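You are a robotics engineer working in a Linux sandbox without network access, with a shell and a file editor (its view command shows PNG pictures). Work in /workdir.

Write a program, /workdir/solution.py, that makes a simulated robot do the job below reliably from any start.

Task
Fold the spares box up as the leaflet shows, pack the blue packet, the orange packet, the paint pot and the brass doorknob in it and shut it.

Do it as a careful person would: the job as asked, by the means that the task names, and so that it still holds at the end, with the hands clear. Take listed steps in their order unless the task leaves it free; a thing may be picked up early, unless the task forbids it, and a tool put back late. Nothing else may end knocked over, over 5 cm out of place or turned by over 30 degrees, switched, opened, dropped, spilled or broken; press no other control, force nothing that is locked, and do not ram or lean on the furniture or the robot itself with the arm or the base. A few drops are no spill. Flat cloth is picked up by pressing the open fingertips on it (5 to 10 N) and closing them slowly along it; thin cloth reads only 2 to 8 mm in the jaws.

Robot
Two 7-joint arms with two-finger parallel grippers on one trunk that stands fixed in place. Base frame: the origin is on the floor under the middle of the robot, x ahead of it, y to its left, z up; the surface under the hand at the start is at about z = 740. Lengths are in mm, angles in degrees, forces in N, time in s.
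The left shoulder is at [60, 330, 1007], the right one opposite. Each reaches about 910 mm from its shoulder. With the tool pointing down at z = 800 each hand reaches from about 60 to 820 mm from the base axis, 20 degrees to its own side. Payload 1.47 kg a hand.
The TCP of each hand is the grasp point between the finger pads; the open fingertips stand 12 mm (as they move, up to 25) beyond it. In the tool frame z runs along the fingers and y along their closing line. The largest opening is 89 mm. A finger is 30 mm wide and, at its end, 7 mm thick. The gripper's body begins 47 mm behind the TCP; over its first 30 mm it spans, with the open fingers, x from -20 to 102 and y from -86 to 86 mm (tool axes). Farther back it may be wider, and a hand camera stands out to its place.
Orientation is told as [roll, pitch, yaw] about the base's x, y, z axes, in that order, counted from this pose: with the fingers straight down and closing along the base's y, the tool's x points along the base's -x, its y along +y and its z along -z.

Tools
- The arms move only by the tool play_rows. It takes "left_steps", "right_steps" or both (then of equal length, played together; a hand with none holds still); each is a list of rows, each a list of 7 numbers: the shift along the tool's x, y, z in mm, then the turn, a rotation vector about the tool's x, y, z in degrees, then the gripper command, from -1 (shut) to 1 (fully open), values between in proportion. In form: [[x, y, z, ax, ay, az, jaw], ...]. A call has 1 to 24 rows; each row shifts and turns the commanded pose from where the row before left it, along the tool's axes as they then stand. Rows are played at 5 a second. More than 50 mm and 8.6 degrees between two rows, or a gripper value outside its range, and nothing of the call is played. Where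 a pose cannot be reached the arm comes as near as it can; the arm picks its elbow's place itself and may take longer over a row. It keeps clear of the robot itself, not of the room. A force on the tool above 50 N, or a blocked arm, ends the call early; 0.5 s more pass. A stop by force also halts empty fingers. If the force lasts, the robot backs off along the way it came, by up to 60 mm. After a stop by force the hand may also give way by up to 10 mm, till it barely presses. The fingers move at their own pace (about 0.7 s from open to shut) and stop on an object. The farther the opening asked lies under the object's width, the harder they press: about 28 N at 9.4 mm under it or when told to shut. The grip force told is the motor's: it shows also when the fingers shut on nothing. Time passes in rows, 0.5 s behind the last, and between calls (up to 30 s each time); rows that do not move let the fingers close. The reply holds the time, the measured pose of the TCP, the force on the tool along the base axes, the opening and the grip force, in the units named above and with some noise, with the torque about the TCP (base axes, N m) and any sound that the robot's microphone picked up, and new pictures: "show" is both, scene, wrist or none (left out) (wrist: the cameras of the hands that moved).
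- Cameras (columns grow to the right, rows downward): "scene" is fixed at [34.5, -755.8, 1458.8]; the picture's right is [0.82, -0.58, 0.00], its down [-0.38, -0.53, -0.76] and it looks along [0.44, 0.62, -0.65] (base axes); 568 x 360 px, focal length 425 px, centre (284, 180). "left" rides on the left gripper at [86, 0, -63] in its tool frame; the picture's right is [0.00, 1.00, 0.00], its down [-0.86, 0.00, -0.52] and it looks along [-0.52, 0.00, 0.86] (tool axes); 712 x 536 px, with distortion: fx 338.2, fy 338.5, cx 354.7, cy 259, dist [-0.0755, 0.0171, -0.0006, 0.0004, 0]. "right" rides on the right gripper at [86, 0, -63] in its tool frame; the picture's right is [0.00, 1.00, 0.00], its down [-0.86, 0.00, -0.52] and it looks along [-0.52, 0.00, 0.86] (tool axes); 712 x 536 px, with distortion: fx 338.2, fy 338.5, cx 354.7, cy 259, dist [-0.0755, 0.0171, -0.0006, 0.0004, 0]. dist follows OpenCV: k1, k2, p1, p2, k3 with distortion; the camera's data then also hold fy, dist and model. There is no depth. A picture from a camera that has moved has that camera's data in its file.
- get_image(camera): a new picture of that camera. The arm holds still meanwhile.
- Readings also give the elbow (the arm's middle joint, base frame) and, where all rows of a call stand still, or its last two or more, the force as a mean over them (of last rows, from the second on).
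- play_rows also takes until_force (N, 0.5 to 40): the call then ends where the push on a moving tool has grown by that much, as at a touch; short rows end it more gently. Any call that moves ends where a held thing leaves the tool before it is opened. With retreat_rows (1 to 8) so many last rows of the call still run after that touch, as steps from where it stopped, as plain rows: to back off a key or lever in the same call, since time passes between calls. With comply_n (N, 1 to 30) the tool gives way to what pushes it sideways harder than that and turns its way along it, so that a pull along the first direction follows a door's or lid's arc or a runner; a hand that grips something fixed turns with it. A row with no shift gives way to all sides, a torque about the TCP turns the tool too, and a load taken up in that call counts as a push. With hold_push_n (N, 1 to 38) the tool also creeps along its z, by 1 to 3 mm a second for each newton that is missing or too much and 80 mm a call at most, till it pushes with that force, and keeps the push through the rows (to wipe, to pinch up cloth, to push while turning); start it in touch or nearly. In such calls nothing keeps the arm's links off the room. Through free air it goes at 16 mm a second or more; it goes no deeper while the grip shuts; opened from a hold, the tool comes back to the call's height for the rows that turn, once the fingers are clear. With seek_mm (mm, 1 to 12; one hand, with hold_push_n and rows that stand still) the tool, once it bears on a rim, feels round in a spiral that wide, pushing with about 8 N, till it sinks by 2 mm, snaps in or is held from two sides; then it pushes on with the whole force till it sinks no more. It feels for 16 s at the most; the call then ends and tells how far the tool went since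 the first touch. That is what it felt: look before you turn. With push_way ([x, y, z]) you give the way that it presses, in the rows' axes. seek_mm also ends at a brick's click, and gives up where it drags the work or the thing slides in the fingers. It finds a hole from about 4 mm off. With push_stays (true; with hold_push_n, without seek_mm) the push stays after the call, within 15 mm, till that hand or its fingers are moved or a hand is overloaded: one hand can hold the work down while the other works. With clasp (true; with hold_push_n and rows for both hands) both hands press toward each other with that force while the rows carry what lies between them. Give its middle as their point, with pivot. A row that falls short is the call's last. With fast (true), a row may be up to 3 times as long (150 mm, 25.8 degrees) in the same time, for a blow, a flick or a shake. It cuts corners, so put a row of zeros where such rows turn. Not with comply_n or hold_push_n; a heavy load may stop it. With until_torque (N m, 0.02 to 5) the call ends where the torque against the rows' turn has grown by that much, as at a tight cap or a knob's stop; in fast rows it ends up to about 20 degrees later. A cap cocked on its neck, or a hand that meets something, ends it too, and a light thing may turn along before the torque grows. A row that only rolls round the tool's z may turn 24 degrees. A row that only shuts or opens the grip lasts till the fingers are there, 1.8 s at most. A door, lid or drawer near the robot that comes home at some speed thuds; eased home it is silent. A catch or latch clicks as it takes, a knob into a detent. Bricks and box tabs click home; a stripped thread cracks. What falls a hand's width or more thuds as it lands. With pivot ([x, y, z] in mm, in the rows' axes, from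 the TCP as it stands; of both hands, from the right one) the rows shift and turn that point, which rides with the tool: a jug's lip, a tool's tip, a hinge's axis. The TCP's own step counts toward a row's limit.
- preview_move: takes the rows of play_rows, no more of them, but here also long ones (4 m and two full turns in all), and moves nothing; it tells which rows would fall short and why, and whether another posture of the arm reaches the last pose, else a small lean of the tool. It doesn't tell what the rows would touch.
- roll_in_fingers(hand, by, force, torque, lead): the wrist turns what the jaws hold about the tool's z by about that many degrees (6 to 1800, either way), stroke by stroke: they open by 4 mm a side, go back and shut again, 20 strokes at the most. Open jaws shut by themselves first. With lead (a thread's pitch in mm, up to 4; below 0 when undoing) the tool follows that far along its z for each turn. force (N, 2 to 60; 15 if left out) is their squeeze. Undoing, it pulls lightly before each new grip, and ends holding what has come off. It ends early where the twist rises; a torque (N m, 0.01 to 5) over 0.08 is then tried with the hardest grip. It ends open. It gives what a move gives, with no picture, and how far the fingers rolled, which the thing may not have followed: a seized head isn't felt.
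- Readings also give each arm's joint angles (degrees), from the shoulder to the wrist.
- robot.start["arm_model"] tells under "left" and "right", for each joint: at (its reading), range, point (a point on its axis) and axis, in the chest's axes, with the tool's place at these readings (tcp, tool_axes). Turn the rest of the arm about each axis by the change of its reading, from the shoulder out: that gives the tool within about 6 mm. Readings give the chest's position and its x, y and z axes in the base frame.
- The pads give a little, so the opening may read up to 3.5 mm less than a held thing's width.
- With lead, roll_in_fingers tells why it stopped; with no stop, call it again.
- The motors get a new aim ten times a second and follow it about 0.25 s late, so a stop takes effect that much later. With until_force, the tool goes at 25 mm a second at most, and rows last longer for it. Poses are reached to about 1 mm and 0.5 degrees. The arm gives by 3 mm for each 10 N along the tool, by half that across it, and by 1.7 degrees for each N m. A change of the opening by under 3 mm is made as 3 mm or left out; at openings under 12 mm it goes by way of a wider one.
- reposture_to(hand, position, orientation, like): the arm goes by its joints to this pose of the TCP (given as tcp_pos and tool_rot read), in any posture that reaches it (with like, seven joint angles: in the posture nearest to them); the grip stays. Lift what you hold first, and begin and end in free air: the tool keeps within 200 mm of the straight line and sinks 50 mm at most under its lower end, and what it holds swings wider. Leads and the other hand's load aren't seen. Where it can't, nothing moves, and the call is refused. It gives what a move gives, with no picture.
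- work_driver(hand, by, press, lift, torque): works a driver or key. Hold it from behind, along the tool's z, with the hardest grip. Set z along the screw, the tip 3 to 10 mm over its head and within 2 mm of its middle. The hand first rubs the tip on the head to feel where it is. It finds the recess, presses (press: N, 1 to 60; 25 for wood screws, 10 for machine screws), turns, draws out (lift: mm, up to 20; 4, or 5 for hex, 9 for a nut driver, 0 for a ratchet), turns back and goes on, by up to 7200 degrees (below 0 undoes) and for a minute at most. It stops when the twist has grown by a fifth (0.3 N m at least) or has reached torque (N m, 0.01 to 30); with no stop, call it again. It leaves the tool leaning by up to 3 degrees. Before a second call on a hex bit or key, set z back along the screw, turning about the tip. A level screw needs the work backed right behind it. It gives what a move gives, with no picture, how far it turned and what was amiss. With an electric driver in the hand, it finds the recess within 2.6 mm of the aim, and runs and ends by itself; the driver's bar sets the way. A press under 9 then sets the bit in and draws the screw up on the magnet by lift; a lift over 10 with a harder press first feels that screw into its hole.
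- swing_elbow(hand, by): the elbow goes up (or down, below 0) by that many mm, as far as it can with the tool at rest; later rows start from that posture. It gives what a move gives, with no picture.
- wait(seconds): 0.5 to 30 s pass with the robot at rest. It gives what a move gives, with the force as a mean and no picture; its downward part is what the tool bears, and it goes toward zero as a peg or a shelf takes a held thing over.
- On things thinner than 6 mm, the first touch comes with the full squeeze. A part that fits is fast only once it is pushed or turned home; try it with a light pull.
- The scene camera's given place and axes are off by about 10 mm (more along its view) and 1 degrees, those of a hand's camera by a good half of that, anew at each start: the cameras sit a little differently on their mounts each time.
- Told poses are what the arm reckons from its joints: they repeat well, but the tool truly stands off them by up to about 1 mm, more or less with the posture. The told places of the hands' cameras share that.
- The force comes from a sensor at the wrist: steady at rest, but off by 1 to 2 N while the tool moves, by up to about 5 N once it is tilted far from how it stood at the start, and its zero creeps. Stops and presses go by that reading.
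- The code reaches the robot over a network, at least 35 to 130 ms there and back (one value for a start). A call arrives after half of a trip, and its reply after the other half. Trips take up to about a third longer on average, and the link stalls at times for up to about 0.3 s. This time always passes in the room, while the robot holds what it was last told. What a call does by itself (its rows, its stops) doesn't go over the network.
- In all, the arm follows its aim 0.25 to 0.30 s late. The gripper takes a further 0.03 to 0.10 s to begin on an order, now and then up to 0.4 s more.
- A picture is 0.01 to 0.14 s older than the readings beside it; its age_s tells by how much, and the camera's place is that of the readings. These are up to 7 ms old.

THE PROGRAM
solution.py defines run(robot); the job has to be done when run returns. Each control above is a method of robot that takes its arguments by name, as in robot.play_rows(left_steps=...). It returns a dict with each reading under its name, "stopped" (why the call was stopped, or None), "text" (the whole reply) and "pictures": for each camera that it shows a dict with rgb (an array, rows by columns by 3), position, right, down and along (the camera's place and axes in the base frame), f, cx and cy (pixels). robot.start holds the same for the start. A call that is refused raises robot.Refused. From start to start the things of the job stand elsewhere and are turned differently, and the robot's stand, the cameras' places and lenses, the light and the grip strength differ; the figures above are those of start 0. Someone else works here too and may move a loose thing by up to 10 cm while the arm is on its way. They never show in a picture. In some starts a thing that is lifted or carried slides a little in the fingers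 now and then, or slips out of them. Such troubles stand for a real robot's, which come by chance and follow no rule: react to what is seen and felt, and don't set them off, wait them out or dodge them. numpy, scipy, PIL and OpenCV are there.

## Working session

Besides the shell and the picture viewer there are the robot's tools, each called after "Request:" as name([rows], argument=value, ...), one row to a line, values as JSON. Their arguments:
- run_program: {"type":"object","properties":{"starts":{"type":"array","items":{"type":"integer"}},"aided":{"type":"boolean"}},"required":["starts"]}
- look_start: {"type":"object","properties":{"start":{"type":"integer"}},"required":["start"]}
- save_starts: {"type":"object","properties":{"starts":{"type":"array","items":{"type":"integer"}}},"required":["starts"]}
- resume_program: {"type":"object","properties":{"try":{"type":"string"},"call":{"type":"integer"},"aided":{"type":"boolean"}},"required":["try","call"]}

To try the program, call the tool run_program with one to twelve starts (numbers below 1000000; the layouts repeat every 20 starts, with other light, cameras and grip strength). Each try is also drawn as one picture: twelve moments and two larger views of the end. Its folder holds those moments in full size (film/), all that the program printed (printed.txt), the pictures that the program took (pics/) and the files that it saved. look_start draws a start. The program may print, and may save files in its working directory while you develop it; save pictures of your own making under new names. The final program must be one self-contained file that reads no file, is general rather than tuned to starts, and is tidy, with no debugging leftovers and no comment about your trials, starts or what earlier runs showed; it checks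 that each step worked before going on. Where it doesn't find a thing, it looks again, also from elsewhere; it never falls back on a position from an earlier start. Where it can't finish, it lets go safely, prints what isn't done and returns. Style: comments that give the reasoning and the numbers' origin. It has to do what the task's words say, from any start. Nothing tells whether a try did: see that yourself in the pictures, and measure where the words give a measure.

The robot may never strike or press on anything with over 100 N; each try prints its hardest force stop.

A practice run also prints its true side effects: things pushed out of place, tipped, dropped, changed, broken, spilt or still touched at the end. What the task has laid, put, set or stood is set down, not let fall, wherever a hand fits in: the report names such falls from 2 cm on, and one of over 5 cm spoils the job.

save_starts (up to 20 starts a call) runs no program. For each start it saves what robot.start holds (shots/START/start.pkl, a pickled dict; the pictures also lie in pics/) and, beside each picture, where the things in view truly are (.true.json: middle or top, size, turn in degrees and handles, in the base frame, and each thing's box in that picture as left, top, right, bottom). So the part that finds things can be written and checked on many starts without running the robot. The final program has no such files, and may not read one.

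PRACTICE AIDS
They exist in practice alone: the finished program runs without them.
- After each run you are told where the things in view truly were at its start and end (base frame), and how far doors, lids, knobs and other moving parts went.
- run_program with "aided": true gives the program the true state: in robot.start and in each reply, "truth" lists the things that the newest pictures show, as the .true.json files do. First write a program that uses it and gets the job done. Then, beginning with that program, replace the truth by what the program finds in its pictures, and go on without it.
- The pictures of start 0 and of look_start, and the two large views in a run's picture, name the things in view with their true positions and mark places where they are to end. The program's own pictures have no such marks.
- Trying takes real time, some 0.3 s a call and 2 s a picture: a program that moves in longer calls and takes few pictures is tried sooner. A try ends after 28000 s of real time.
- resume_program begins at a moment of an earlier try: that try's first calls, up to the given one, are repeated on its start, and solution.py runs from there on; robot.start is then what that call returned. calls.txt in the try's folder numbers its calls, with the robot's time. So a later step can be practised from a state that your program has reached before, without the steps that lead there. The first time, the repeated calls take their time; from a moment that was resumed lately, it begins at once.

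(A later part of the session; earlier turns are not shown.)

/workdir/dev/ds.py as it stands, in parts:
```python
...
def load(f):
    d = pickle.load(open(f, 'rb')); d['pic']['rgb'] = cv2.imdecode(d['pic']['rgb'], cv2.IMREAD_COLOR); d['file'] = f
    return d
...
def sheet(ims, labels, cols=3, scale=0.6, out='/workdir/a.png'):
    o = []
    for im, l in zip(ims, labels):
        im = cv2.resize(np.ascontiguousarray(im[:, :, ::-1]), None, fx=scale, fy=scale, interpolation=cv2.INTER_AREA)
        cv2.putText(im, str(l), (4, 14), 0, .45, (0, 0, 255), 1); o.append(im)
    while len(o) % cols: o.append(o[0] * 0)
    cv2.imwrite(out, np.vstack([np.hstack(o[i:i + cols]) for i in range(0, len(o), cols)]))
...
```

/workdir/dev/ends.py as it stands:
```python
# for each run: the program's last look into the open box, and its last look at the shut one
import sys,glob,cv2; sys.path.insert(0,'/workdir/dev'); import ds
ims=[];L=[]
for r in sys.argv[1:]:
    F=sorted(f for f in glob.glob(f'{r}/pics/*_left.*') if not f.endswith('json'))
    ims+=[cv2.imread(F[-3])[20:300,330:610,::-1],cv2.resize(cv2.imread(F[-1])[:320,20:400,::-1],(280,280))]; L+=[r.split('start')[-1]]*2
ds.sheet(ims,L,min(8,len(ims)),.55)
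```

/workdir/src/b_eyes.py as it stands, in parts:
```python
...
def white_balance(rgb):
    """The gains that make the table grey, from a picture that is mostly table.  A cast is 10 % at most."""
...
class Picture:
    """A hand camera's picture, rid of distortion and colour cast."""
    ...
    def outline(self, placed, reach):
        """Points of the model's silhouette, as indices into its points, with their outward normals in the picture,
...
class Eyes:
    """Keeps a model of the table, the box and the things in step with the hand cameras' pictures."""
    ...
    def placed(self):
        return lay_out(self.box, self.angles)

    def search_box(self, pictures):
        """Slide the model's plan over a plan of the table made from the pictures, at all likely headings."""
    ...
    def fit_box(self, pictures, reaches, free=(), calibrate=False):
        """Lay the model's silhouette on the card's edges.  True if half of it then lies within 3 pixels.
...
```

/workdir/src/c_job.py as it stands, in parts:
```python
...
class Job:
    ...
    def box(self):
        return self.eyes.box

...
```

Request:
run_program(starts=[200,321,442,563,687,709,832,954,1076,1197])

```text
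start 200: the program ran to its end; ended at 727 s after 380 calls; force stops 0; side effects: none; picture: runs/070_start200/film.png
truly, at the start (base frame, mm): spares box middle [424.0, -71.0, 741.0], turned 11.0 degrees; blue packet middle [622.0, -232.0, 751.0], turned 94.0 degrees; spares box inside top [424.0, -69.0, 743.0], turned 11.0 degrees; orange packet middle [368.0, -450.0, 752.0], turned 44.0 degrees; paint pot middle [613.0, -321.0, 758.0], turned -11.0 degrees; brass doorknob middle [423.0, -282.0, 755.0], turned -98.0 degrees; spares box back wall middle [401.0, 42.0, 741.0], turned to -0.0 degrees (shut 90.0, open 0.0); spares box right back ear middle [510.0, 64.0, 741.0], turned to 0.0 degrees (shut 90.0, open 0.0); spares box right side middle [532.0, -49.0, 741.0], turned to 0.0 degrees (shut 90.0, open 0.0); spares box lid middle [379.0, 151.0, 741.0], turned to 0.0 degrees (shut 90.0, open 0.0); spares box left back ear middle [293.0, 20.0, 741.0], turned to 0.0 degrees (shut 90.0, open 0.0); spares box right lid wing middle [478.0, 174.0, 741.0], turned to 0.0 degrees (shut 90.0, open 0.0); spares box left side middle [315.0, -93.0, 741.0], turned to 0.0 degrees (shut 90.0, open 0.0); spares box front wall middle [447.0, -185.0, 741.0], turned to -0.0 degrees (shut 90.0, open 0.0); spares box right front ear middle [555.0, -164.0, 741.0], turned to -0.0 degrees (shut 90.0, open 0.0); spares box wall top middle [452.0, -211.0, 741.0], turned to -0.0 degrees (shut 90.0, open 0.0)
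truly, at the end (base frame, mm): spares box middle [401.0, -54.0, 741.0], turned 0.0 degrees; spares box inside top [401.0, -52.0, 743.0], turned 0.0 degrees; spares box right lid wing middle [480.0, -49.0, 771.0], turned to 98.1 degrees (shut 90.0, open 0.0); spares box right side middle [487.0, -53.0, 766.0], turned to 90.4 degrees (shut 90.0, open 0.0); spares box lid middle [401.0, -46.0, 789.0], turned to 92.7 degrees (shut 90.0, open 0.0); spares box wall top middle [401.0, -142.0, 789.0], turned to 92.4 degrees (shut 90.0, open 0.0); spares box right front ear middle [459.0, -142.0, 765.0], turned to 89.6 degrees (shut 90.0, open 0.0); spares box right back ear middle [460.0, 35.0, 765.0], turned to 89.4 degrees (shut 90.0, open 0.0); spares box lid flap middle [401.0, -134.0, 770.0], turned to 86.9 degrees (shut 90.0, open 0.0); spares box inner wall middle [401.0, -138.0, 766.0], turned to 86.8 degrees (shut 90.0, open 0.0); spares box front wall middle [401.0, -145.0, 766.0], turned to 89.4 degrees (shut 90.0, open 0.0); spares box back wall middle [401.0, 39.0, 766.0], turned to 87.4 degrees (shut 90.0, open 0.0); spares box left lid wing middle [322.0, -50.0, 771.0], turned to 98.0 degrees (shut 90.0, open 0.0); spares box left side middle [315.0, -54.0, 766.0], turned to 91.3 degrees (shut 90.0, open 0.0); spares box leaflet middle [735.0, 200.0, 873.0], turned -88.0 degrees
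truly, parts that move: spares box back wall turns from 90 (shut) to 0 (open) degrees: -0 at the start, -0.1 to 90.5 on the way, 87.4 at the end; spares box right back ear turns from 90 (shut) to 0 (open) degrees: 0 at the start, -68.6 to 156.8 on the way, 89.4 at the end; spares box right side turns from 90 (shut) to 0 (open) degrees: 0 at the start, 0 to 157.8 on the way, 90.4 at the end; spares box lid turns from 90 (shut) to 0 (open) degrees: 0 at the start, 0 to 92.7 on the way, 92.7 at the end; spares box left back ear turns from 90 (shut) to 0 (open) degrees: 0 at the start, -73.9 to 156.9 on the way, 89.5 at the end; spares box right lid wing turns from 90 (shut) to 0 (open) degrees: 0 at the start, 0 to 169 on the way, 98.1 at the end; spares box left side turns from 90 (shut) to 0 (open) degrees: 0 at the start, 0 to 159.4 on the way, 91.3 at the end; spares box front wall turns from 90 (shut) to 0 (open) degrees: -0 at the start, -0 to 90.6 on the way, 89.4 at the end
The box is folded, packed and shut.

start 321: the program ran to its end; ended at 736 s after 369 calls; force stops 0; side effects: none; picture: runs/070_start321/film.png
truly, at the start (base frame, mm): spares box middle [384.0, -38.0, 741.0], turned 16.0 degrees; blue packet middle [607.0, -370.0, 751.0], turned 95.0 degrees; spares box inside top [384.0, -37.0, 743.0], turned 16.0 degrees; orange packet middle [577.0, -211.0, 752.0], turned 144.0 degrees; paint pot middle [505.0, -300.0, 758.0], turned 154.0 degrees; brass doorknob middle [416.0, -390.0, 755.0], turned 128.0 degrees; spares box right side middle [490.0, -7.0, 741.0], turned to 0.0 degrees (shut 90.0, open 0.0); spares box right front ear middle [523.0, -120.0, 741.0], turned to -0.0 degrees (shut 90.0, open 0.0);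 spares box front wall middle [417.0, -149.0, 741.0], turned to -0.0 degrees (shut 90.0, open 0.0); spares box wall top middle [424.0, -176.0, 741.0], turned to -0.0 degrees (shut 90.0, open 0.0); spares box right back ear middle [458.0, 103.0, 741.0], turned to 0.0 degrees (shut 90.0, open 0.0); spares box inner wall middle [432.0, -202.0, 741.0], turned to 0.0 degrees (shut 90.0, open 0.0); spares box back wall middle [352.0, 73.0, 741.0], turned to -0.0 degrees (shut 90.0, open 0.0); spares box left side middle [278.0, -69.0, 741.0], turned to 0.0 degrees (shut 90.0, open 0.0); spares box left front ear middle [311.0, -182.0, 741.0], turned to -0.0 degrees (shut 90.0, open 0.0); spares box left back ear middle [246.0, 41.0, 741.0], turned to 0.0 degrees (shut 90.0, open 0.0)
truly, at the end (base frame, mm): spares box middle [398.0, -59.0, 741.0], turned 1.0 degrees; spares box inside top [398.0, -58.0, 743.0], turned 1.0 degrees; spares box right lid wing middle [477.0, -54.0, 771.0], turned to 98.2 degrees (shut 90.0, open 0.0); spares box right side middle [485.0, -58.0, 766.0], turned to 89.7 degrees (shut 90.0, open 0.0); spares box lid middle [398.0, -52.0, 790.0], turned to 92.3 degrees (shut 90.0, open 0.0); spares box wall top middle [399.0, -148.0, 789.0], turned to 93.4 degrees (shut 90.0, open 0.0); spares box right front ear middle [456.0, -147.0, 766.0], turned to 89.6 degrees (shut 90.0, open 0.0); spares box right back ear middle [456.0, 30.0, 766.0], turned to 89.4 degrees (shut 90.0, open 0.0); spares box lid flap middle [399.0, -139.0, 771.0], turned to 87.2 degrees (shut 90.0, open 0.0); spares box inner wall middle [399.0, -144.0, 765.0], turned to 85.7 degrees (shut 90.0, open 0.0); spares box front wall middle [399.0, -151.0, 766.0], turned to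 89.4 degrees (shut 90.0, open 0.0); spares box back wall middle [397.0, 33.0, 766.0], turned to 87.4 degrees (shut 90.0, open 0.0); spares box left lid wing middle [318.0, -56.0, 771.0], turned to 96.5 degrees (shut 90.0, open 0.0); spares box left side middle [311.0, -60.0, 766.0], turned to 90.0 degrees (shut 90.0, open 0.0); spares box leaflet middle [680.0, 309.0, 873.0], turned -87.0 degrees
truly, parts that move: spares box right side turns from 90 (shut) to 0 (open) degrees: 0 at the start, 0 to 157.8 on the way, 89.7 at the end; spares box right front ear turns from 90 (shut) to 0 (open) degrees: -0 at the start, -68.4 to 157.6 on the way, 89.6 at the end; spares box front wall turns from 90 (shut) to 0 (open) degrees: -0 at the start, -0 to 90.6 on the way, 89.4 at the end; spares box wall top turns from 90 (shut) to 0 (open) degrees: -0 at the start, -0 to 98.5 on the way, 93.4 at the end; spares box right back ear turns from 90 (shut) to 0 (open) degrees: 0 at the start, -68.4 to 157.3 on the way, 89.4 at the end; spares box inner wall turns from 90 (shut) to 0 (open) degrees: 0 at the start, 0 to 110 on the way, 85.7 at the end; spares box back wall turns from 90 (shut) to 0 (open) degrees: -0 at the start, -0.1 to 90.5 on the way, 87.4 at the end; spares box left side turns from 90 (shut) to 0 (open) degrees: 0 at the start, 0 to 159.4 on the way, 90 at the end
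The box is folded, packed and shut.

start 442: the program ran to its end; ended at 791 s after 407 calls; force stops 0; side effects: none; picture: runs/070_start442/film.png
truly, at the start (base frame, mm): spares box middle [411.0, 221.0, 741.0], turned 12.0 degrees; blue packet middle [433.0, -122.0, 751.0], turned -156.0 degrees; spares box inside top [411.0, 223.0, 743.0], turned 12.0 degrees; orange packet middle [338.0, -241.0, 752.0], turned 81.0 degrees; paint pot middle [261.0, -43.0, 758.0], turned 67.0 degrees; brass doorknob middle [339.0, -100.0, 755.0], turned -16.0 degrees; spares box front wall middle [435.0, 108.0, 741.0], turned to -0.0 degrees (shut 90.0, open 0.0); spares box wall top middle [440.0, 81.0, 741.0], turned to -0.0 degrees (shut 90.0, open 0.0); spares box inner wall middle [446.0, 54.0, 741.0], turned to 0.0 degrees (shut 90.0, open 0.0); spares box right side middle [520.0, 244.0, 741.0], turned to 0.0 degrees (shut 90.0, open 0.0); spares box right front ear middle [543.0, 129.0, 741.0], turned to -0.0 degrees (shut 90.0, open 0.0); spares box left side middle [303.0, 198.0, 741.0], turned to 0.0 degrees (shut 90.0, open 0.0); spares box left front ear middle [327.0, 83.0, 741.0], turned to -0.0 degrees (shut 90.0, open 0.0); spares box back wall middle [388.0, 334.0, 741.0], turned to -0.0 degrees (shut 90.0, open 0.0); spares box right back ear middle [496.0, 356.0, 741.0], turned to 0.0 degrees (shut 90.0, open 0.0); spares box left back ear middle [280.0, 311.0, 741.0], turned to 0.0 degrees (shut 90.0, open 0.0)
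truly, at the end (base frame, mm): spares box middle [377.0, -75.0, 741.0], turned 0.0 degrees; spares box inside top [377.0, -73.0, 743.0], turned 0.0 degrees; spares box right lid wing middle [456.0, -71.0, 771.0], turned to 98.8 degrees (shut 90.0, open 0.0); spares box right side middle [463.0, -75.0, 766.0], turned to 90.0 degrees (shut 90.0, open 0.0); spares box lid middle [377.0, -67.0, 789.0], turned to 92.6 degrees (shut 90.0, open 0.0); spares box wall top middle [377.0, -163.0, 789.0], turned to 91.3 degrees (shut 90.0, open 0.0); spares box right front ear middle [434.0, -163.0, 766.0], turned to 89.6 degrees (shut 90.0, open 0.0); spares box right back ear middle [437.0, 14.0, 765.0], turned to 89.4 degrees (shut 90.0, open 0.0); spares box lid flap middle [377.0, -155.0, 770.0], turned to 87.0 degrees (shut 90.0, open 0.0); spares box inner wall middle [377.0, -159.0, 766.0], turned to 87.8 degrees (shut 90.0, open 0.0); spares box front wall middle [377.0, -166.0, 766.0], turned to 89.4 degrees (shut 90.0, open 0.0); spares box back wall middle [377.0, 18.0, 766.0], turned to 87.4 degrees (shut 90.0, open 0.0); spares box left lid wing middle [297.0, -71.0, 771.0], turned to 96.8 degrees (shut 90.0, open 0.0); spares box left side middle [290.0, -74.0, 766.0], turned to 90.1 degrees (shut 90.0, open 0.0); blue work shorts middle [862.0, -150.0, 743.0], its own corners (two of the hem, then the upper outer ends) [[1100.0, -467.0, 747.0], [1100.0, 167.0, 747.0], [620.0, 48.0, 747.0], [621.0, -345.0, 751.0]], the middle of its top edge [620.0, -150.0, 742.0], 100% lying open
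truly, parts that move: spares box front wall turns from 90 (shut) to 0 (open) degrees: -0 at the start, -0 to 90.6 on the way, 89.4 at the end; spares box wall top turns from 90 (shut) to 0 (open) degrees: -0 at the start, -0 to 98.4 on the way, 91.3 at the end; spares box inner wall turns from 90 (shut) to 0 (open) degrees: 0 at the start, 0 to 106.8 on the way, 87.8 at the end; spares box right side turns from 90 (shut) to 0 (open) degrees: 0 at the start, 0 to 157.8 on the way, 90 at the end; spares box right front ear turns from 90 (shut) to 0 (open) degrees: -0 at the start, -68.6 to 155.7 on the way, 89.6 at the end; spares box left side turns from 90 (shut) to 0 (open) degrees: 0 at the start, 0 to 159.3 on the way, 90.1 at the end; spares box left front ear turns from 90 (shut) to 0 (open) degrees: -0 at the start, -73.7 to 158.8 on the way, 89.6 at the end; spares box back wall turns from 90 (shut) to 0 (open) degrees: -0 at the start, -0.1 to 90.5 on the way, 87.4 at the end
making room for the blank: the grip is empty
The box is folded, packed and shut.

start 563: the program ran to its end; ended at 762 s after 383 calls; force stops 0; side effects: none; picture: runs/070_start563/film.png
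truly, at the start (base frame, mm): spares box middle [484.0, -136.0, 741.0], turned 27.0 degrees; blue packet middle [485.0, -519.0, 751.0], turned -165.0 degrees; spares box inside top [483.0, -135.0, 743.0], turned 27.0 degrees; orange packet middle [407.0, -416.0, 752.0], turned 46.0 degrees; paint pot middle [573.0, -592.0, 758.0], turned 27.0 degrees; brass doorknob middle [521.0, -420.0, 755.0], turned 72.0 degrees; spares box back wall middle [431.0, -33.0, 741.0], turned to -0.0 degrees (shut 90.0, open 0.0); spares box left back ear middle [333.0, -84.0, 741.0], turned to 0.0 degrees (shut 90.0, open 0.0); spares box right back ear middle [530.0, 17.0, 741.0], turned to 0.0 degrees (shut 90.0, open 0.0); spares box left side middle [385.0, -187.0, 741.0], turned to 0.0 degrees (shut 90.0, open 0.0); spares box right side middle [582.0, -86.0, 741.0], turned to 0.0 degrees (shut 90.0, open 0.0); spares box lid middle [381.0, 65.0, 741.0], turned to -0.0 degrees (shut 90.0, open 0.0); spares box front wall middle [536.0, -239.0, 741.0], turned to -0.0 degrees (shut 90.0, open 0.0); spares box left lid wing middle [290.0, 22.0, 741.0], turned to 0.0 degrees (shut 90.0, open 0.0); spares box right lid wing middle [469.0, 114.0, 741.0], turned to 0.0 degrees (shut 90.0, open 0.0); spares box wall top middle [549.0, -264.0, 741.0], turned to -0.0 degrees (shut 90.0, open 0.0)
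truly, at the end (base frame, mm): spares box middle [443.0, -18.0, 741.0], turned 1.0 degrees; spares box inside top [443.0, -16.0, 743.0], turned 1.0 degrees; spares box right lid wing middle [522.0, -13.0, 771.0], turned to 98.3 degrees (shut 90.0, open 0.0); spares box right side middle [529.0, -17.0, 766.0], turned to 90.1 degrees (shut 90.0, open 0.0); spares box lid middle [443.0, -11.0, 790.0], turned to 92.6 degrees (shut 90.0, open 0.0); spares box wall top middle [444.0, -107.0, 789.0], turned to 92.8 degrees (shut 90.0, open 0.0); spares box right front ear middle [501.0, -106.0, 765.0], turned to 89.6 degrees (shut 90.0, open 0.0); spares box right back ear middle [501.0, 71.0, 765.0], turned to 89.4 degrees (shut 90.0, open 0.0); spares box lid flap middle [444.0, -98.0, 770.0], turned to 87.0 degrees (shut 90.0, open 0.0); spares box inner wall middle [444.0, -103.0, 766.0], turned to 86.3 degrees (shut 90.0, open 0.0); spares box front wall middle [444.0, -110.0, 766.0], turned to 89.4 degrees (shut 90.0, open 0.0); spares box back wall middle [441.0, 75.0, 766.0], turned to 87.4 degrees (shut 90.0, open 0.0); spares box left lid wing middle [364.0, -15.0, 771.0], turned to 99.3 degrees (shut 90.0, open 0.0); spares box left side middle [356.0, -19.0, 766.0], turned to 90.3 degrees (shut 90.0, open 0.0); spares box leaflet middle [793.0, 81.0, 873.0], turned -90.0 degrees
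truly, parts that move: spares box back wall turns from 90 (shut) to 0 (open) degrees: -0 at the start, -0.1 to 90.5 on the way, 87.4 at the end; spares box left back ear turns from 90 (shut) to 0 (open) degrees: 0 at the start, -76.5 to 157.8 on the way, 89.4 at the end; spares box right back ear turns from 90 (shut) to 0 (open) degrees: 0 at the start, -69.1 to 156.6 on the way, 89.4 at the end; spares box left side turns from 90 (shut) to 0 (open) degrees: 0 at the start, 0 to 160.2 on the way, 90.3 at the end; spares box right side turns from 90 (shut) to 0 (open) degrees: 0 at the start, 0 to 158 on the way, 90.1 at the end; spares box lid turns from 90 (shut) to 0 (open) degrees: -0 at the start, -0 to 92.6 on the way, 92.6 at the end; spares box front wall turns from 90 (shut) to 0 (open) degrees: -0 at the start, -0 to 90.6 on the way, 89.4 at the end; spares box left lid wing turns from 90 (shut) to 0 (open) degrees: 0 at the start, 0 to 170.9 on the way, 99.3 at the end
making room for the blank: the grip is empty
The box is folded, packed and shut.

start 687: the program ran to its end; ended at 830 s after 421 calls; force stops 0; side effects: none; picture: runs/070_start687/film.png
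truly, at the start (base frame, mm): spares box middle [349.0, 213.0, 741.0], turned 10.0 degrees; blue packet middle [403.0, -170.0, 751.0], turned 3.0 degrees; spares box inside top [349.0, 215.0, 743.0], turned 10.0 degrees; orange packet middle [346.0, -52.0, 752.0], turned 12.0 degrees; paint pot middle [476.0, -149.0, 758.0], turned -80.0 degrees; brass doorknob middle [582.0, -33.0, 755.0], turned 61.0 degrees; spares box right side middle [458.0, 232.0, 741.0], turned to 0.0 degrees (shut 90.0, open 0.0); spares box right front ear middle [478.0, 117.0, 741.0], turned to -0.0 degrees (shut 90.0, open 0.0); spares box front wall middle [369.0, 99.0, 741.0], turned to -0.0 degrees (shut 90.0, open 0.0); spares box right back ear middle [438.0, 346.0, 741.0], turned to 0.0 degrees (shut 90.0, open 0.0); spares box back wall middle [329.0, 327.0, 741.0], turned to -0.0 degrees (shut 90.0, open 0.0); spares box wall top middle [374.0, 72.0, 741.0], turned to -0.0 degrees (shut 90.0, open 0.0); spares box left side middle [240.0, 194.0, 741.0], turned to 0.0 degrees (shut 90.0, open 0.0); spares box inner wall middle [379.0, 46.0, 741.0], turned to 0.0 degrees (shut 90.0, open 0.0); spares box left front ear middle [261.0, 78.0, 741.0], turned to -0.0 degrees (shut 90.0, open 0.0); spares box left back ear middle [220.0, 308.0, 741.0], turned to 0.0 degrees (shut 90.0, open 0.0)
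truly, at the end (base frame, mm): spares box middle [376.0, -75.0, 741.0], turned 0.0 degrees; spares box inside top [376.0, -73.0, 743.0], turned 0.0 degrees; spares box right lid wing middle [455.0, -71.0, 770.0], turned to 97.9 degrees (shut 90.0, open 0.0); spares box right side middle [462.0, -75.0, 766.0], turned to 90.3 degrees (shut 90.0, open 0.0); spares box lid middle [376.0, -68.0, 789.0], turned to 93.1 degrees (shut 90.0, open 0.0); spares box wall top middle [375.0, -163.0, 789.0], turned to 91.9 degrees (shut 90.0, open 0.0); spares box right front ear middle [432.0, -163.0, 765.0], turned to 89.6 degrees (shut 90.0, open 0.0); spares box lid flap middle [375.0, -155.0, 768.0], turned to 86.6 degrees (shut 90.0, open 0.0); spares box inner wall middle [375.0, -159.0, 766.0], turned to 87.3 degrees (shut 90.0, open 0.0); spares box front wall middle [375.0, -166.0, 766.0], turned to 89.4 degrees (shut 90.0, open 0.0); spares box back wall middle [376.0, 18.0, 766.0], turned to 87.4 degrees (shut 90.0, open 0.0); spares box left lid wing middle [296.0, -70.0, 770.0], turned to 96.4 degrees (shut 90.0, open 0.0); spares box left side middle [289.0, -74.0, 766.0], turned to 90.7 degrees (shut 90.0, open 0.0); blue work shorts middle [862.0, -150.0, 743.0], its own corners (two of the hem, then the upper outer ends) [[1100.0, -467.0, 747.0], [1100.0, 167.0, 747.0], [620.0, 48.0, 747.0], [621.0, -345.0, 751.0]], the middle of its top edge [620.0, -150.0, 742.0], 100% lying open
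truly, parts that move: spares box right side turns from 90 (shut) to 0 (open) degrees: 0 at the start, 0 to 158.4 on the way, 90.3 at the end; spares box right front ear turns from 90 (shut) to 0 (open) degrees: -0 at the start, -70.5 to 157.1 on the way, 89.6 at the end; spares box front wall turns from 90 (shut) to 0 (open) degrees: -0 at the start, -0 to 90.7 on the way, 89.4 at the end; spares box right back ear turns from 90 (shut) to 0 (open) degrees: 0 at the start, -70.5 to 157.5 on the way, 89.4 at the end; spares box back wall turns from 90 (shut) to 0 (open) degrees: -0 at the start, -0.1 to 90.5 on the way, 87.4 at the end; spares box wall top turns from 90 (shut) to 0 (open) degrees: -0 at the start, -0 to 98.6 on the way, 91.9 at the end; spares box left side turns from 90 (shut) to 0 (open) degrees: 0 at the start, 0 to 159.3 on the way, 90.7 at the end; spares box inner wall turns from 90 (shut) to 0 (open) degrees: 0 at the start, 0 to 109.6 on the way, 87.3 at the end
packing: stopped in row 13 (right hand): the held thing left the tool; the commanded pose is now the measured one
packing: stopped in row 14 (right hand): the held thing left the tool; the commanded pose is now the measured one
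The box is folded, packed and shut.

start 709: the program ran to its end; ended at 740 s after 395 calls; force stops 0; side effects: none; picture: runs/070_start709/film.png
truly, at the start (base frame, mm): spares box middle [382.0, 44.0, 741.0], turned 16.0 degrees; blue packet middle [366.0, -435.0, 751.0], turned 6.0 degrees; spares box inside top [382.0, 45.0, 743.0], turned 16.0 degrees; orange packet middle [473.0, -287.0, 752.0], turned -32.0 degrees; paint pot middle [401.0, -204.0, 758.0], turned -29.0 degrees; brass doorknob middle [350.0, -277.0, 755.0], turned -111.0 degrees; spares box right side middle [489.0, 74.0, 741.0], turned to 0.0 degrees (shut 90.0, open 0.0); spares box right front ear middle [521.0, -39.0, 741.0], turned to -0.0 degrees (shut 90.0, open 0.0); spares box front wall middle [414.0, -68.0, 741.0], turned to -0.0 degrees (shut 90.0, open 0.0); spares box wall top middle [422.0, -94.0, 741.0], turned to -0.0 degrees (shut 90.0, open 0.0); spares box inner wall middle [429.0, -120.0, 741.0], turned to 0.0 degrees (shut 90.0, open 0.0); spares box right back ear middle [456.0, 185.0, 741.0], turned to 0.0 degrees (shut 90.0, open 0.0); spares box back wall middle [350.0, 155.0, 741.0], turned to -0.0 degrees (shut 90.0, open 0.0); spares box left side middle [276.0, 13.0, 741.0], turned to 0.0 degrees (shut 90.0, open 0.0); spares box left front ear middle [309.0, -100.0, 741.0], turned to -0.0 degrees (shut 90.0, open 0.0); spares box leaflet middle [698.0, 191.0, 873.0], turned -92.0 degrees
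truly, at the end (base frame, mm): spares box middle [396.0, -63.0, 741.0], turned -1.0 degrees; spares box inside top [396.0, -61.0, 743.0], turned -1.0 degrees; spares box right lid wing middle [476.0, -60.0, 771.0], turned to 98.1 degrees (shut 90.0, open 0.0); spares box right side middle [483.0, -64.0, 766.0], turned to 90.4 degrees (shut 90.0, open 0.0); spares box lid middle [396.0, -56.0, 790.0], turned to 92.5 degrees (shut 90.0, open 0.0); spares box wall top middle [395.0, -152.0, 790.0], turned to 88.8 degrees (shut 90.0, open 0.0); spares box right front ear middle [453.0, -152.0, 765.0], turned to 89.6 degrees (shut 90.0, open 0.0); spares box right back ear middle [456.0, 25.0, 765.0], turned to 89.4 degrees (shut 90.0, open 0.0); spares box lid flap middle [396.0, -143.0, 770.0], turned to 87.1 degrees (shut 90.0, open 0.0); spares box inner wall middle [395.0, -148.0, 766.0], turned to 90.3 degrees (shut 90.0, open 0.0); spares box front wall middle [395.0, -155.0, 766.0], turned to 89.4 degrees (shut 90.0, open 0.0); spares box back wall middle [397.0, 29.0, 766.0], turned to 87.4 degrees (shut 90.0, open 0.0); spares box left lid wing middle [317.0, -59.0, 771.0], turned to 97.3 degrees (shut 90.0, open 0.0); spares box left side middle [310.0, -62.0, 766.0], turned to 90.1 degrees (shut 90.0, open 0.0); spares box leaflet middle [698.0, 191.0, 873.0], turned -92.0 degrees
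truly, parts that move: spares box right side turns from 90 (shut) to 0 (open) degrees: 0 at the start, 0 to 157.6 on the way, 90.4 at the end; spares box right front ear turns from 90 (shut) to 0 (open) degrees: -0 at the start, -68.8 to 154.9 on the way, 89.6 at the end; spares box front wall turns from 90 (shut) to 0 (open) degrees: -0 at the start, -0 to 90.6 on the way, 89.4 at the end; spares box wall top turns from 90 (shut) to 0 (open) degrees: -0 at the start, -0 to 98.4 on the way, 88.8 at the end; spares box inner wall turns from 90 (shut) to 0 (open) degrees: 0 at the start, 0 to 109.6 on the way, 90.3 at the end; spares box right back ear turns from 90 (shut) to 0 (open) degrees: 0 at the start, -68.8 to 156 on the way, 89.4 at the end; spares box back wall turns from 90 (shut) to 0 (open) degrees: -0 at the start, -0.1 to 90.5 on the way, 87.4 at the end; spares box left side turns from 90 (shut) to 0 (open) degrees: 0 at the start, 0 to 158.6 on the way, 90.1 at the end
The box is folded, packed and shut.

start 832: the program ran to its end; ended at 792 s after 426 calls; force stops 0; side effects: none; picture: runs/070_start832/film.png
truly, at the start (base frame, mm): spares box middle [400.0, 136.0, 741.0], turned 23.0 degrees; blue packet middle [466.0, -208.0, 751.0], turned 70.0 degrees; spares box inside top [400.0, 138.0, 743.0], turned 23.0 degrees; orange packet middle [262.0, -276.0, 752.0], turned 84.0 degrees; paint pot middle [533.0, -169.0, 758.0], turned -161.0 degrees; brass doorknob middle [366.0, -118.0, 755.0], turned -68.0 degrees; spares box front wall middle [445.0, 29.0, 741.0], turned to -0.0 degrees (shut 90.0, open 0.0); spares box right side middle [502.0, 179.0, 741.0], turned to 0.0 degrees (shut 90.0, open 0.0);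 spares box wall top middle [455.0, 4.0, 741.0], turned to -0.0 degrees (shut 90.0, open 0.0); spares box right front ear middle [548.0, 71.0, 741.0], turned to -0.0 degrees (shut 90.0, open 0.0); spares box inner wall middle [466.0, -21.0, 741.0], turned to 0.0 degrees (shut 90.0, open 0.0); spares box left side middle [298.0, 94.0, 741.0], turned to 0.0 degrees (shut 90.0, open 0.0); spares box left front ear middle [344.0, -15.0, 741.0], turned to -0.0 degrees (shut 90.0, open 0.0); spares box back wall middle [356.0, 243.0, 741.0], turned to -0.0 degrees (shut 90.0, open 0.0); spares box right back ear middle [458.0, 285.0, 741.0], turned to 0.0 degrees (shut 90.0, open 0.0); spares box left back ear middle [254.0, 200.0, 741.0], turned to 0.0 degrees (shut 90.0, open 0.0)
truly, at the end (base frame, mm): spares box middle [380.0, -71.0, 741.0], turned -1.0 degrees; spares box inside top [380.0, -70.0, 743.0], turned -1.0 degrees; spares box right lid wing middle [460.0, -69.0, 771.0], turned to 97.6 degrees (shut 90.0, open 0.0); spares box right side middle [466.0, -73.0, 766.0], turned to 90.3 degrees (shut 90.0, open 0.0); spares box lid middle [380.0, -64.0, 790.0], turned to 92.5 degrees (shut 90.0, open 0.0); spares box wall top middle [379.0, -160.0, 790.0], turned to 90.0 degrees (shut 90.0, open 0.0); spares box right front ear middle [436.0, -161.0, 765.0], turned to 89.6 degrees (shut 90.0, open 0.0); spares box right back ear middle [441.0, 16.0, 765.0], turned to 89.4 degrees (shut 90.0, open 0.0); spares box lid flap middle [379.0, -152.0, 770.0], turned to 87.1 degrees (shut 90.0, open 0.0); spares box inner wall middle [379.0, -156.0, 766.0], turned to 89.2 degrees (shut 90.0, open 0.0); spares box front wall middle [379.0, -163.0, 766.0], turned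 to 89.4 degrees (shut 90.0, open 0.0); spares box back wall middle [381.0, 21.0, 766.0], turned to 87.4 degrees (shut 90.0, open 0.0); spares box left lid wing middle [300.0, -67.0, 771.0], turned to 96.9 degrees (shut 90.0, open 0.0); spares box left side middle [294.0, -70.0, 766.0], turned to 90.4 degrees (shut 90.0, open 0.0)
truly, parts that move: spares box front wall turns from 90 (shut) to 0 (open) degrees: -0 at the start, -0 to 90.6 on the way, 89.4 at the end; spares box right side turns from 90 (shut) to 0 (open) degrees: 0 at the start, 0 to 158.4 on the way, 90.3 at the end; spares box wall top turns from 90 (shut) to 0 (open) degrees: -0 at the start, -0 to 98.6 on the way, 90 at the end; spares box right front ear turns from 90 (shut) to 0 (open) degrees: -0 at the start, -70.6 to 157.5 on the way, 89.6 at the end; spares box inner wall turns from 90 (shut) to 0 (open) degrees: 0 at the start, 0 to 109.4 on the way, 89.2 at the end; spares box left side turns from 90 (shut) to 0 (open) degrees: 0 at the start, 0 to 159.4 on the way, 90.4 at the end; spares box left front ear turns from 90 (shut) to 0 (open) degrees: -0 at the start, -73.9 to 159.6 on the way, 89.6 at the end; spares box back wall turns from 90 (shut) to 0 (open) degrees: -0 at the start, -0.1 to 90.5 on the way, 87.4 at the end
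packing: stopped in row 10 (right hand): the held thing left the tool; the commanded pose is now the measured one
The box is folded, packed and shut.

start 954: the program ran to its end; ended at 753 s after 409 calls; force stops 0; side effects: none; picture: runs/070_start954/film.png
truly, at the start (base frame, mm): spares box middle [389.0, 170.0, 741.0], turned -8.0 degrees; blue packet middle [266.0, -100.0, 751.0], turned 7.0 degrees; spares box inside top [389.0, 171.0, 743.0], turned -8.0 degrees; orange packet middle [421.0, -226.0, 752.0], turned -11.0 degrees; paint pot middle [277.0, -198.0, 758.0], turned 9.0 degrees; brass doorknob middle [397.0, -78.0, 755.0], turned -39.0 degrees; spares box right side middle [498.0, 155.0, 741.0], turned to 0.0 degrees (shut 90.0, open 0.0); spares box front wall middle [373.0, 55.0, 741.0], turned to -0.0 degrees (shut 90.0, open 0.0); spares box right front ear middle [483.0, 39.0, 741.0], turned to -0.0 degrees (shut 90.0, open 0.0); spares box back wall middle [404.0, 284.0, 741.0], turned to -0.0 degrees (shut 90.0, open 0.0); spares box right back ear middle [513.0, 269.0, 741.0], turned to 0.0 degrees (shut 90.0, open 0.0); spares box wall top middle [370.0, 28.0, 741.0], turned to -0.0 degrees (shut 90.0, open 0.0); spares box inner wall middle [366.0, 1.0, 741.0], turned to 0.0 degrees (shut 90.0, open 0.0); spares box left side middle [279.0, 184.0, 741.0], turned to 0.0 degrees (shut 90.0, open 0.0); spares box left front ear middle [264.0, 68.0, 741.0], turned to -0.0 degrees (shut 90.0, open 0.0); spares box left back ear middle [294.0, 299.0, 741.0], turned to 0.0 degrees (shut 90.0, open 0.0)
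truly, at the end (base frame, mm): spares box middle [380.0, -75.0, 741.0], turned -1.0 degrees; spares box inside top [380.0, -73.0, 743.0], turned -1.0 degrees; spares box right lid wing middle [460.0, -72.0, 771.0], turned to 98.2 degrees (shut 90.0, open 0.0); spares box right side middle [467.0, -76.0, 766.0], turned to 90.2 degrees (shut 90.0, open 0.0); spares box lid middle [380.0, -68.0, 789.0], turned to 92.6 degrees (shut 90.0, open 0.0); spares box wall top middle [379.0, -164.0, 789.0], turned to 93.1 degrees (shut 90.0, open 0.0); spares box right front ear middle [436.0, -164.0, 765.0], turned to 89.6 degrees (shut 90.0, open 0.0); spares box right back ear middle [441.0, 12.0, 765.0], turned to 89.4 degrees (shut 90.0, open 0.0); spares box lid flap middle [379.0, -155.0, 770.0], turned to 87.0 degrees (shut 90.0, open 0.0); spares box inner wall middle [379.0, -160.0, 765.0], turned to 86.0 degrees (shut 90.0, open 0.0); spares box front wall middle [379.0, -167.0, 766.0], turned to 89.4 degrees (shut 90.0, open 0.0); spares box back wall middle [382.0, 18.0, 766.0], turned to 87.4 degrees (shut 90.0, open 0.0); spares box left lid wing middle [301.0, -70.0, 771.0], turned to 97.3 degrees (shut 90.0, open 0.0); spares box left side middle [294.0, -74.0, 766.0], turned to 91.3 degrees (shut 90.0, open 0.0); blue work shorts middle [862.0, -100.0, 743.0], its own corners (two of the hem, then the upper outer ends) [[1100.0, -417.0, 747.0], [1100.0, 217.0, 747.0], [620.0, 98.0, 747.0], [621.0, -295.0, 751.0]], the middle of its top edge [620.0, -100.0, 742.0], 100% lying open
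truly, parts that move: spares box right side turns from 90 (shut) to 0 (open) degrees: 0 at the start, 0 to 158.3 on the way, 90.2 at the end; spares box front wall turns from 90 (shut) to 0 (open) degrees: -0 at the start, -0 to 90.6 on the way, 89.4 at the end; spares box right front ear turns from 90 (shut) to 0 (open) degrees: -0 at the start, -70.3 to 155.6 on the way, 89.6 at the end; spares box back wall turns from 90 (shut) to 0 (open) degrees: -0 at the start, -0.1 to 90.5 on the way, 87.4 at the end; spares box right back ear turns from 90 (shut) to 0 (open) degrees: 0 at the start, -70.2 to 156.1 on the way, 89.4 at the end; spares box wall top turns from 90 (shut) to 0 (open) degrees: -0 at the start, -0 to 98.6 on the way, 93.1 at the end; spares box inner wall turns from 90 (shut) to 0 (open) degrees: 0 at the start, 0 to 109.3 on the way, 86 at the end; spares box left side turns from 90 (shut) to 0 (open) degrees: 0 at the start, 0 to 160.1 on the way, 91.3 at the end
making room for the blank: stopped in row 5 (right hand): the held thing left the tool; the commanded pose is now the measured one
The box is folded, packed and shut.

start 1076: the program ran to its end; ended at 69 s after 58 calls; force stops 0; side effects: none; picture: runs/070_start1076/film.png
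truly, at the start (base frame, mm): spares box middle [448.0, -17.0, 741.0], turned 21.0 degrees; blue packet middle [481.0, -375.0, 751.0], turned 169.0 degrees; spares box inside top [447.0, -16.0, 743.0], turned 21.0 degrees; orange packet middle [652.0, -366.0, 752.0], turned 74.0 degrees; paint pot middle [407.0, -273.0, 758.0], turned -6.0 degrees; brass doorknob middle [499.0, -309.0, 755.0], turned 31.0 degrees; spares box right side middle [551.0, 23.0, 741.0], turned to 0.0 degrees (shut 90.0, open 0.0); spares box right back ear middle [509.0, 130.0, 741.0], turned to 0.0 degrees (shut 90.0, open 0.0); spares box back wall middle [405.0, 91.0, 741.0], turned to -0.0 degrees (shut 90.0, open 0.0); spares box right front ear middle [593.0, -86.0, 741.0], turned to -0.0 degrees (shut 90.0, open 0.0); spares box front wall middle [490.0, -125.0, 741.0], turned to -0.0 degrees (shut 90.0, open 0.0); spares box wall top middle [500.0, -150.0, 741.0], turned to -0.0 degrees (shut 90.0, open 0.0); spares box left side middle [345.0, -57.0, 741.0], turned to 0.0 degrees (shut 90.0, open 0.0); spares box inner wall middle [510.0, -176.0, 741.0], turned to 0.0 degrees (shut 90.0, open 0.0); spares box left back ear middle [303.0, 50.0, 741.0], turned to 0.0 degrees (shut 90.0, open 0.0); spares box left front ear middle [387.0, -167.0, 741.0], turned to -0.0 degrees (shut 90.0, open 0.0)
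truly, at the end (base frame, mm): spares box middle [448.0, -17.0, 741.0], turned 21.0 degrees; spares box inside top [447.0, -16.0, 743.0], turned 21.0 degrees; orange packet middle [652.0, -366.0, 752.0], turned 74.0 degrees; paint pot middle [407.0, -273.0, 758.0], turned -6.0 degrees; spares box lid middle [365.0, 194.0, 741.0], turned to -0.0 degrees (shut 90.0, open 0.0); spares box front wall middle [490.0, -125.0, 741.0], turned to -0.0 degrees (shut 90.0, open 0.0); spares box wall top middle [500.0, -150.0, 741.0], turned to -0.0 degrees (shut 90.0, open 0.0); spares box inner wall middle [510.0, -176.0, 741.0], turned to 0.0 degrees (shut 90.0, open 0.0); spares box left lid wing middle [270.0, 160.0, 741.0], turned to 0.0 degrees (shut 90.0, open 0.0); spares box right lid wing middle [458.0, 233.0, 741.0], turned to 0.0 degrees (shut 90.0, open 0.0); spares box lid flap middle [327.0, 292.0, 741.0], turned to 0.0 degrees (shut 90.0, open 0.0); spares box left front ear middle [387.0, -167.0, 741.0], turned to -0.0 degrees (shut 90.0, open 0.0); spares box right front ear middle [593.0, -86.0, 741.0], turned to -0.0 degrees (shut 90.0, open 0.0); spares box back wall middle [405.0, 91.0, 741.0], turned to -0.0 degrees (shut 90.0, open 0.0); spares box left side middle [345.0, -57.0, 741.0], turned to 0.0 degrees (shut 90.0, open 0.0); spares box right side middle [551.0, 23.0, 741.0], turned to 0.0 degrees (shut 90.0, open 0.0)
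truly, parts that move: spares box right side turns from 90 (shut) to 0 (open) degrees: 0 at the start, 0 to 0 on the way, 0 at the end; spares box right back ear turns from 90 (shut) to 0 (open) degrees: 0 at the start, 0 to 0 on the way, 0 at the end; spares box back wall turns from 90 (shut) to 0 (open) degrees: -0 at the start, -0 to -0 on the way, -0 at the end; spares box right front ear turns from 90 (shut) to 0 (open) degrees: -0 at the start, -0 to -0 on the way, -0 at the end; spares box front wall turns from 90 (shut) to 0 (open) degrees: -0 at the start, -0 to -0 on the way, -0 at the end; spares box wall top turns from 90 (shut) to 0 (open) degrees: -0 at the start, -0 to -0 on the way, -0 at the end; spares box left side turns from 90 (shut) to 0 (open) degrees: 0 at the start, 0 to 0 on the way, 0 at the end; spares box inner wall turns from 90 (shut) to 0 (open) degrees: 0 at the start, 0 to 0 on the way, 0 at the end
Stopped while finding the blank: the views of the blank do not agree
Not done: find the blank; make room for it; slide it into place; fold the far side up; fold the near side up; turn the near back ear in; turn the far back ear in; turn the near front ear in; turn the far front ear in; roll the front wall in; fold the far wing up; fold the near wing up; fold the flap up; pack the things; shut the lid

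start 1197: the program ran to its end; ended at 701 s after 377 calls; force stops 0; side effects: none; picture: runs/070_start1197/film.png
truly, at the start (base frame, mm): spares box middle [375.0, 12.0, 741.0], turned 15.0 degrees; blue packet middle [580.0, -335.0, 751.0], turned 44.0 degrees; spares box inside top [375.0, 14.0, 743.0], turned 15.0 degrees; orange packet middle [617.0, -209.0, 752.0], turned -159.0 degrees; paint pot middle [370.0, -455.0, 758.0], turned -144.0 degrees; brass doorknob middle [425.0, -243.0, 755.0], turned 66.0 degrees; spares box right side middle [482.0, 40.0, 741.0], turned to 0.0 degrees (shut 90.0, open 0.0); spares box right back ear middle [453.0, 151.0, 741.0], turned to 0.0 degrees (shut 90.0, open 0.0); spares box right front ear middle [512.0, -74.0, 741.0], turned to -0.0 degrees (shut 90.0, open 0.0); spares box back wall middle [346.0, 124.0, 741.0], turned to -0.0 degrees (shut 90.0, open 0.0); spares box front wall middle [404.0, -100.0, 741.0], turned to -0.0 degrees (shut 90.0, open 0.0); spares box wall top middle [411.0, -127.0, 741.0], turned to -0.0 degrees (shut 90.0, open 0.0); spares box inner wall middle [418.0, -153.0, 741.0], turned to 0.0 degrees (shut 90.0, open 0.0); spares box left side middle [268.0, -16.0, 741.0], turned to 0.0 degrees (shut 90.0, open 0.0); spares box right lid wing middle [415.0, 259.0, 741.0], turned to 0.0 degrees (shut 90.0, open 0.0); spares box left back ear middle [239.0, 96.0, 741.0], turned to 0.0 degrees (shut 90.0, open 0.0)
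truly, at the end (base frame, mm): spares box middle [393.0, -67.0, 741.0], turned 0.0 degrees; spares box inside top [393.0, -66.0, 743.0], turned 0.0 degrees; spares box right lid wing middle [473.0, -64.0, 771.0], turned to 96.6 degrees (shut 90.0, open 0.0); spares box right side middle [480.0, -68.0, 766.0], turned to 89.6 degrees (shut 90.0, open 0.0); spares box lid middle [393.0, -60.0, 789.0], turned to 92.8 degrees (shut 90.0, open 0.0); spares box wall top middle [393.0, -156.0, 789.0], turned to 92.4 degrees (shut 90.0, open 0.0); spares box right front ear middle [451.0, -156.0, 766.0], turned to 89.6 degrees (shut 90.0, open 0.0); spares box right back ear middle [453.0, 21.0, 766.0], turned to 89.4 degrees (shut 90.0, open 0.0); spares box lid flap middle [393.0, -148.0, 769.0], turned to 86.8 degrees (shut 90.0, open 0.0); spares box inner wall middle [393.0, -152.0, 766.0], turned to 86.8 degrees (shut 90.0, open 0.0); spares box front wall middle [393.0, -159.0, 766.0], turned to 89.4 degrees (shut 90.0, open 0.0); spares box back wall middle [393.0, 25.0, 766.0], turned to 87.4 degrees (shut 90.0, open 0.0); spares box left lid wing middle [313.0, -63.0, 771.0], turned to 95.3 degrees (shut 90.0, open 0.0); spares box left side middle [307.0, -67.0, 766.0], turned to 90.7 degrees (shut 90.0, open 0.0); spares box leaflet middle [718.0, 247.0, 873.0], turned -90.0 degrees
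truly, parts that move: spares box right side turns from 90 (shut) to 0 (open) degrees: 0 at the start, 0 to 157.9 on the way, 89.6 at the end; spares box right back ear turns from 90 (shut) to 0 (open) degrees: 0 at the start, -68.5 to 158.4 on the way, 89.4 at the end; spares box right front ear turns from 90 (shut) to 0 (open) degrees: -0 at the start, -68.6 to 156.6 on the way, 89.6 at the end; spares box back wall turns from 90 (shut) to 0 (open) degrees: -0 at the start, -0.1 to 90.5 on the way, 87.4 at the end; spares box front wall turns from 90 (shut) to 0 (open) degrees: -0 at the start, -0 to 90.6 on the way, 89.4 at the end; spares box wall top turns from 90 (shut) to 0 (open) degrees: -0 at the start, -0 to 98.7 on the way, 92.4 at the end; spares box inner wall turns from 90 (shut) to 0 (open) degrees: 0 at the start, 0 to 108.8 on the way, 86.8 at the end; spares box left side turns from 90 (shut) to 0 (open) degrees: 0 at the start, 0 to 157.9 on the way, 90.7 at the end
The box is folded, packed and shut.
```

```bash
cd /workdir && python3 dev/ends.py runs/069_start119 $(ls -d runs/070_start* | grep -v 1076) && cp a.png b.png && ls runs/070_start1076/pics | head -12 | tr '\n' ' ' && cat runs/070_start1076/pics/$(ls runs/070_start1076/pics | grep json | sed -n 5p) | tr -d ' \n' | cut -c1-500; python3 - <<'E'
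import sys,glob,cv2; sys.path.insert(0,'/workdir/dev'); import ds
F=[f for f in sorted(glob.glob('/workdir/runs/070_start1076/pics/*.png')) if '000_' not in f][:12]
ds.sheet([cv2.imread(f)[:330,:,::-1] for f in F],[f.split('/')[-1][:-4] for f in F],4,.4)
E
```

```text
000_left.json 000_left.png 000_right.json 000_right.png 000_scene.json 000_scene.png 005_left.json 005_left.png 006_right.json 006_right.png 009_left.json 009_left.png {"position":[515.4,-248.9,1115.8],"right":[0.0052,-1.0,-0.0059],"down":[-0.8553,-0.0075,0.5181],"along":[-0.5181,0.0024,-0.8553],"f":338.2,"cx":354.7,"cy":259.0,"fy":338.5,"dist":[-0.0755,0.0171,-0.0006,0.0004,0],"model":"radial","age_s":0.039}
```

View /workdir/b.png

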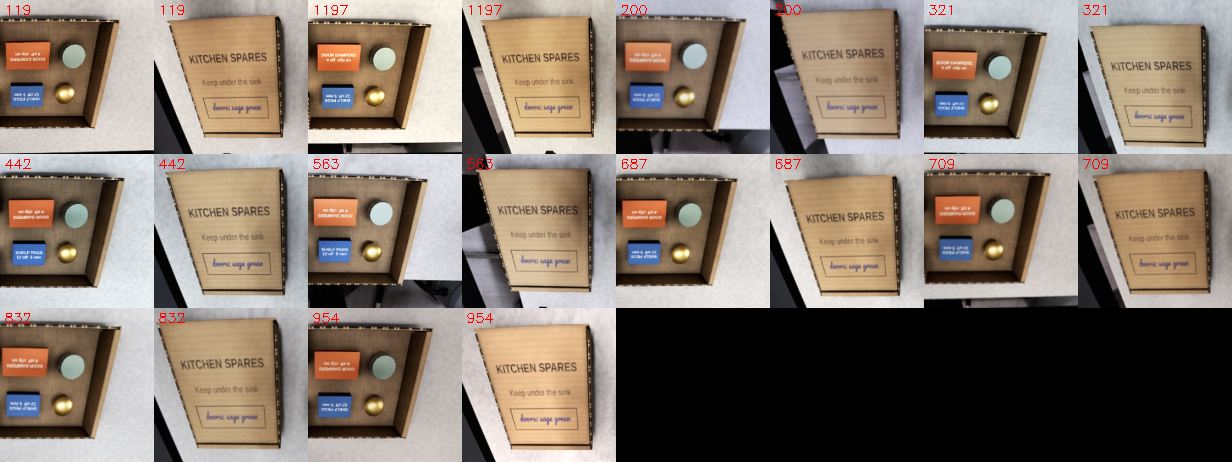

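View /workdir/a.png

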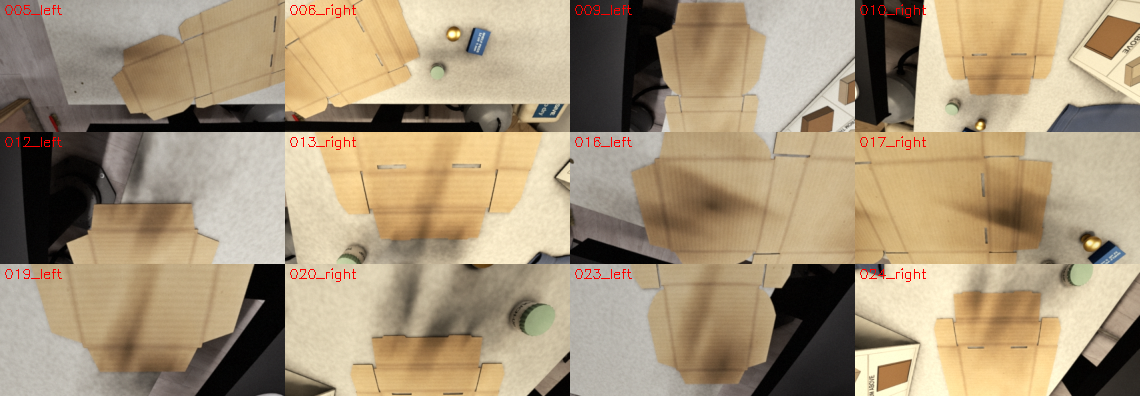

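```bash
cd /workdir && cat > dev/raw.py <<'E'
# pictures of unaided runs, from their pics folder
exec(open('/workdir/dev/vt.py').read())
import json, glob
np.set_printoptions(suppress=True, linewidth=200, legacy='1.25', precision=2)
def raw(r, n=None):
    F=[f for f in sorted(glob.glob(f'/workdir/runs/{r}/pics/*.png')) if '000_' not in f and 'scene' not in f][:n]
    return [(f[:-4].split('_')[-1], {**json.load(open(f[:-3]+'json')), 'rgb': cv2.imread(f)[:,:,::-1].copy()}) for f in F]
E
python3 - <<'E'
exec(open('/workdir/dev/raw.py').read())
R=raw('070_start1076',12); e=Eyes(None)
for h,d in R: print(h[0], white_balance(d['rgb'][:305]), end=' ')
for h,d in R[:2]: e.gains[h]=white_balance(d['rgb'][:305])
print('\ntable', np.median(R[1][1]['rgb'][20:200,560:700].reshape(-1,3),0), np.median(R[0][1]['rgb'][20:200,170:260].reshape(-1,3),0))
P=[Picture(d,e.mounts[h],e.gains[h]) for h,d in R]
print(e.search_box(P[:2]), e.fit_box(P[:2],(16,8)), e.fit_box(P[2:],(24,12,6,4),calibrate=True), e.box.origin, e.box.yaw)
print([(len(o[0]),o[3]) for o in (p.outline(e.placed(),4) for p in P[2:])])
E
```

```text
l [0.96 1.   1.04] r [1.01 0.97 1.02] l [0.98 0.99 1.03] r [1.04 1.02 0.94] l [0.97 0.99 1.04] r [1. 1. 1.] l [0.97 0.99 1.04] r [1.05 0.98 0.97] l [0.97 0.99 1.03] r [1. 1. 1.] l [0.98 0.99 1.03] r [0.94 0.99 1.08] 
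table [219. 206. 178.] [149. 144. 135.]
True False False [447.16 -18.1  740.  ] 21.30652245932178
[(116, 127), (0, 122), (54, 66), (1, 94), (57, 57), (0, 53), (70, 90), (0, 74), (94, 119), (0, 124)]
```

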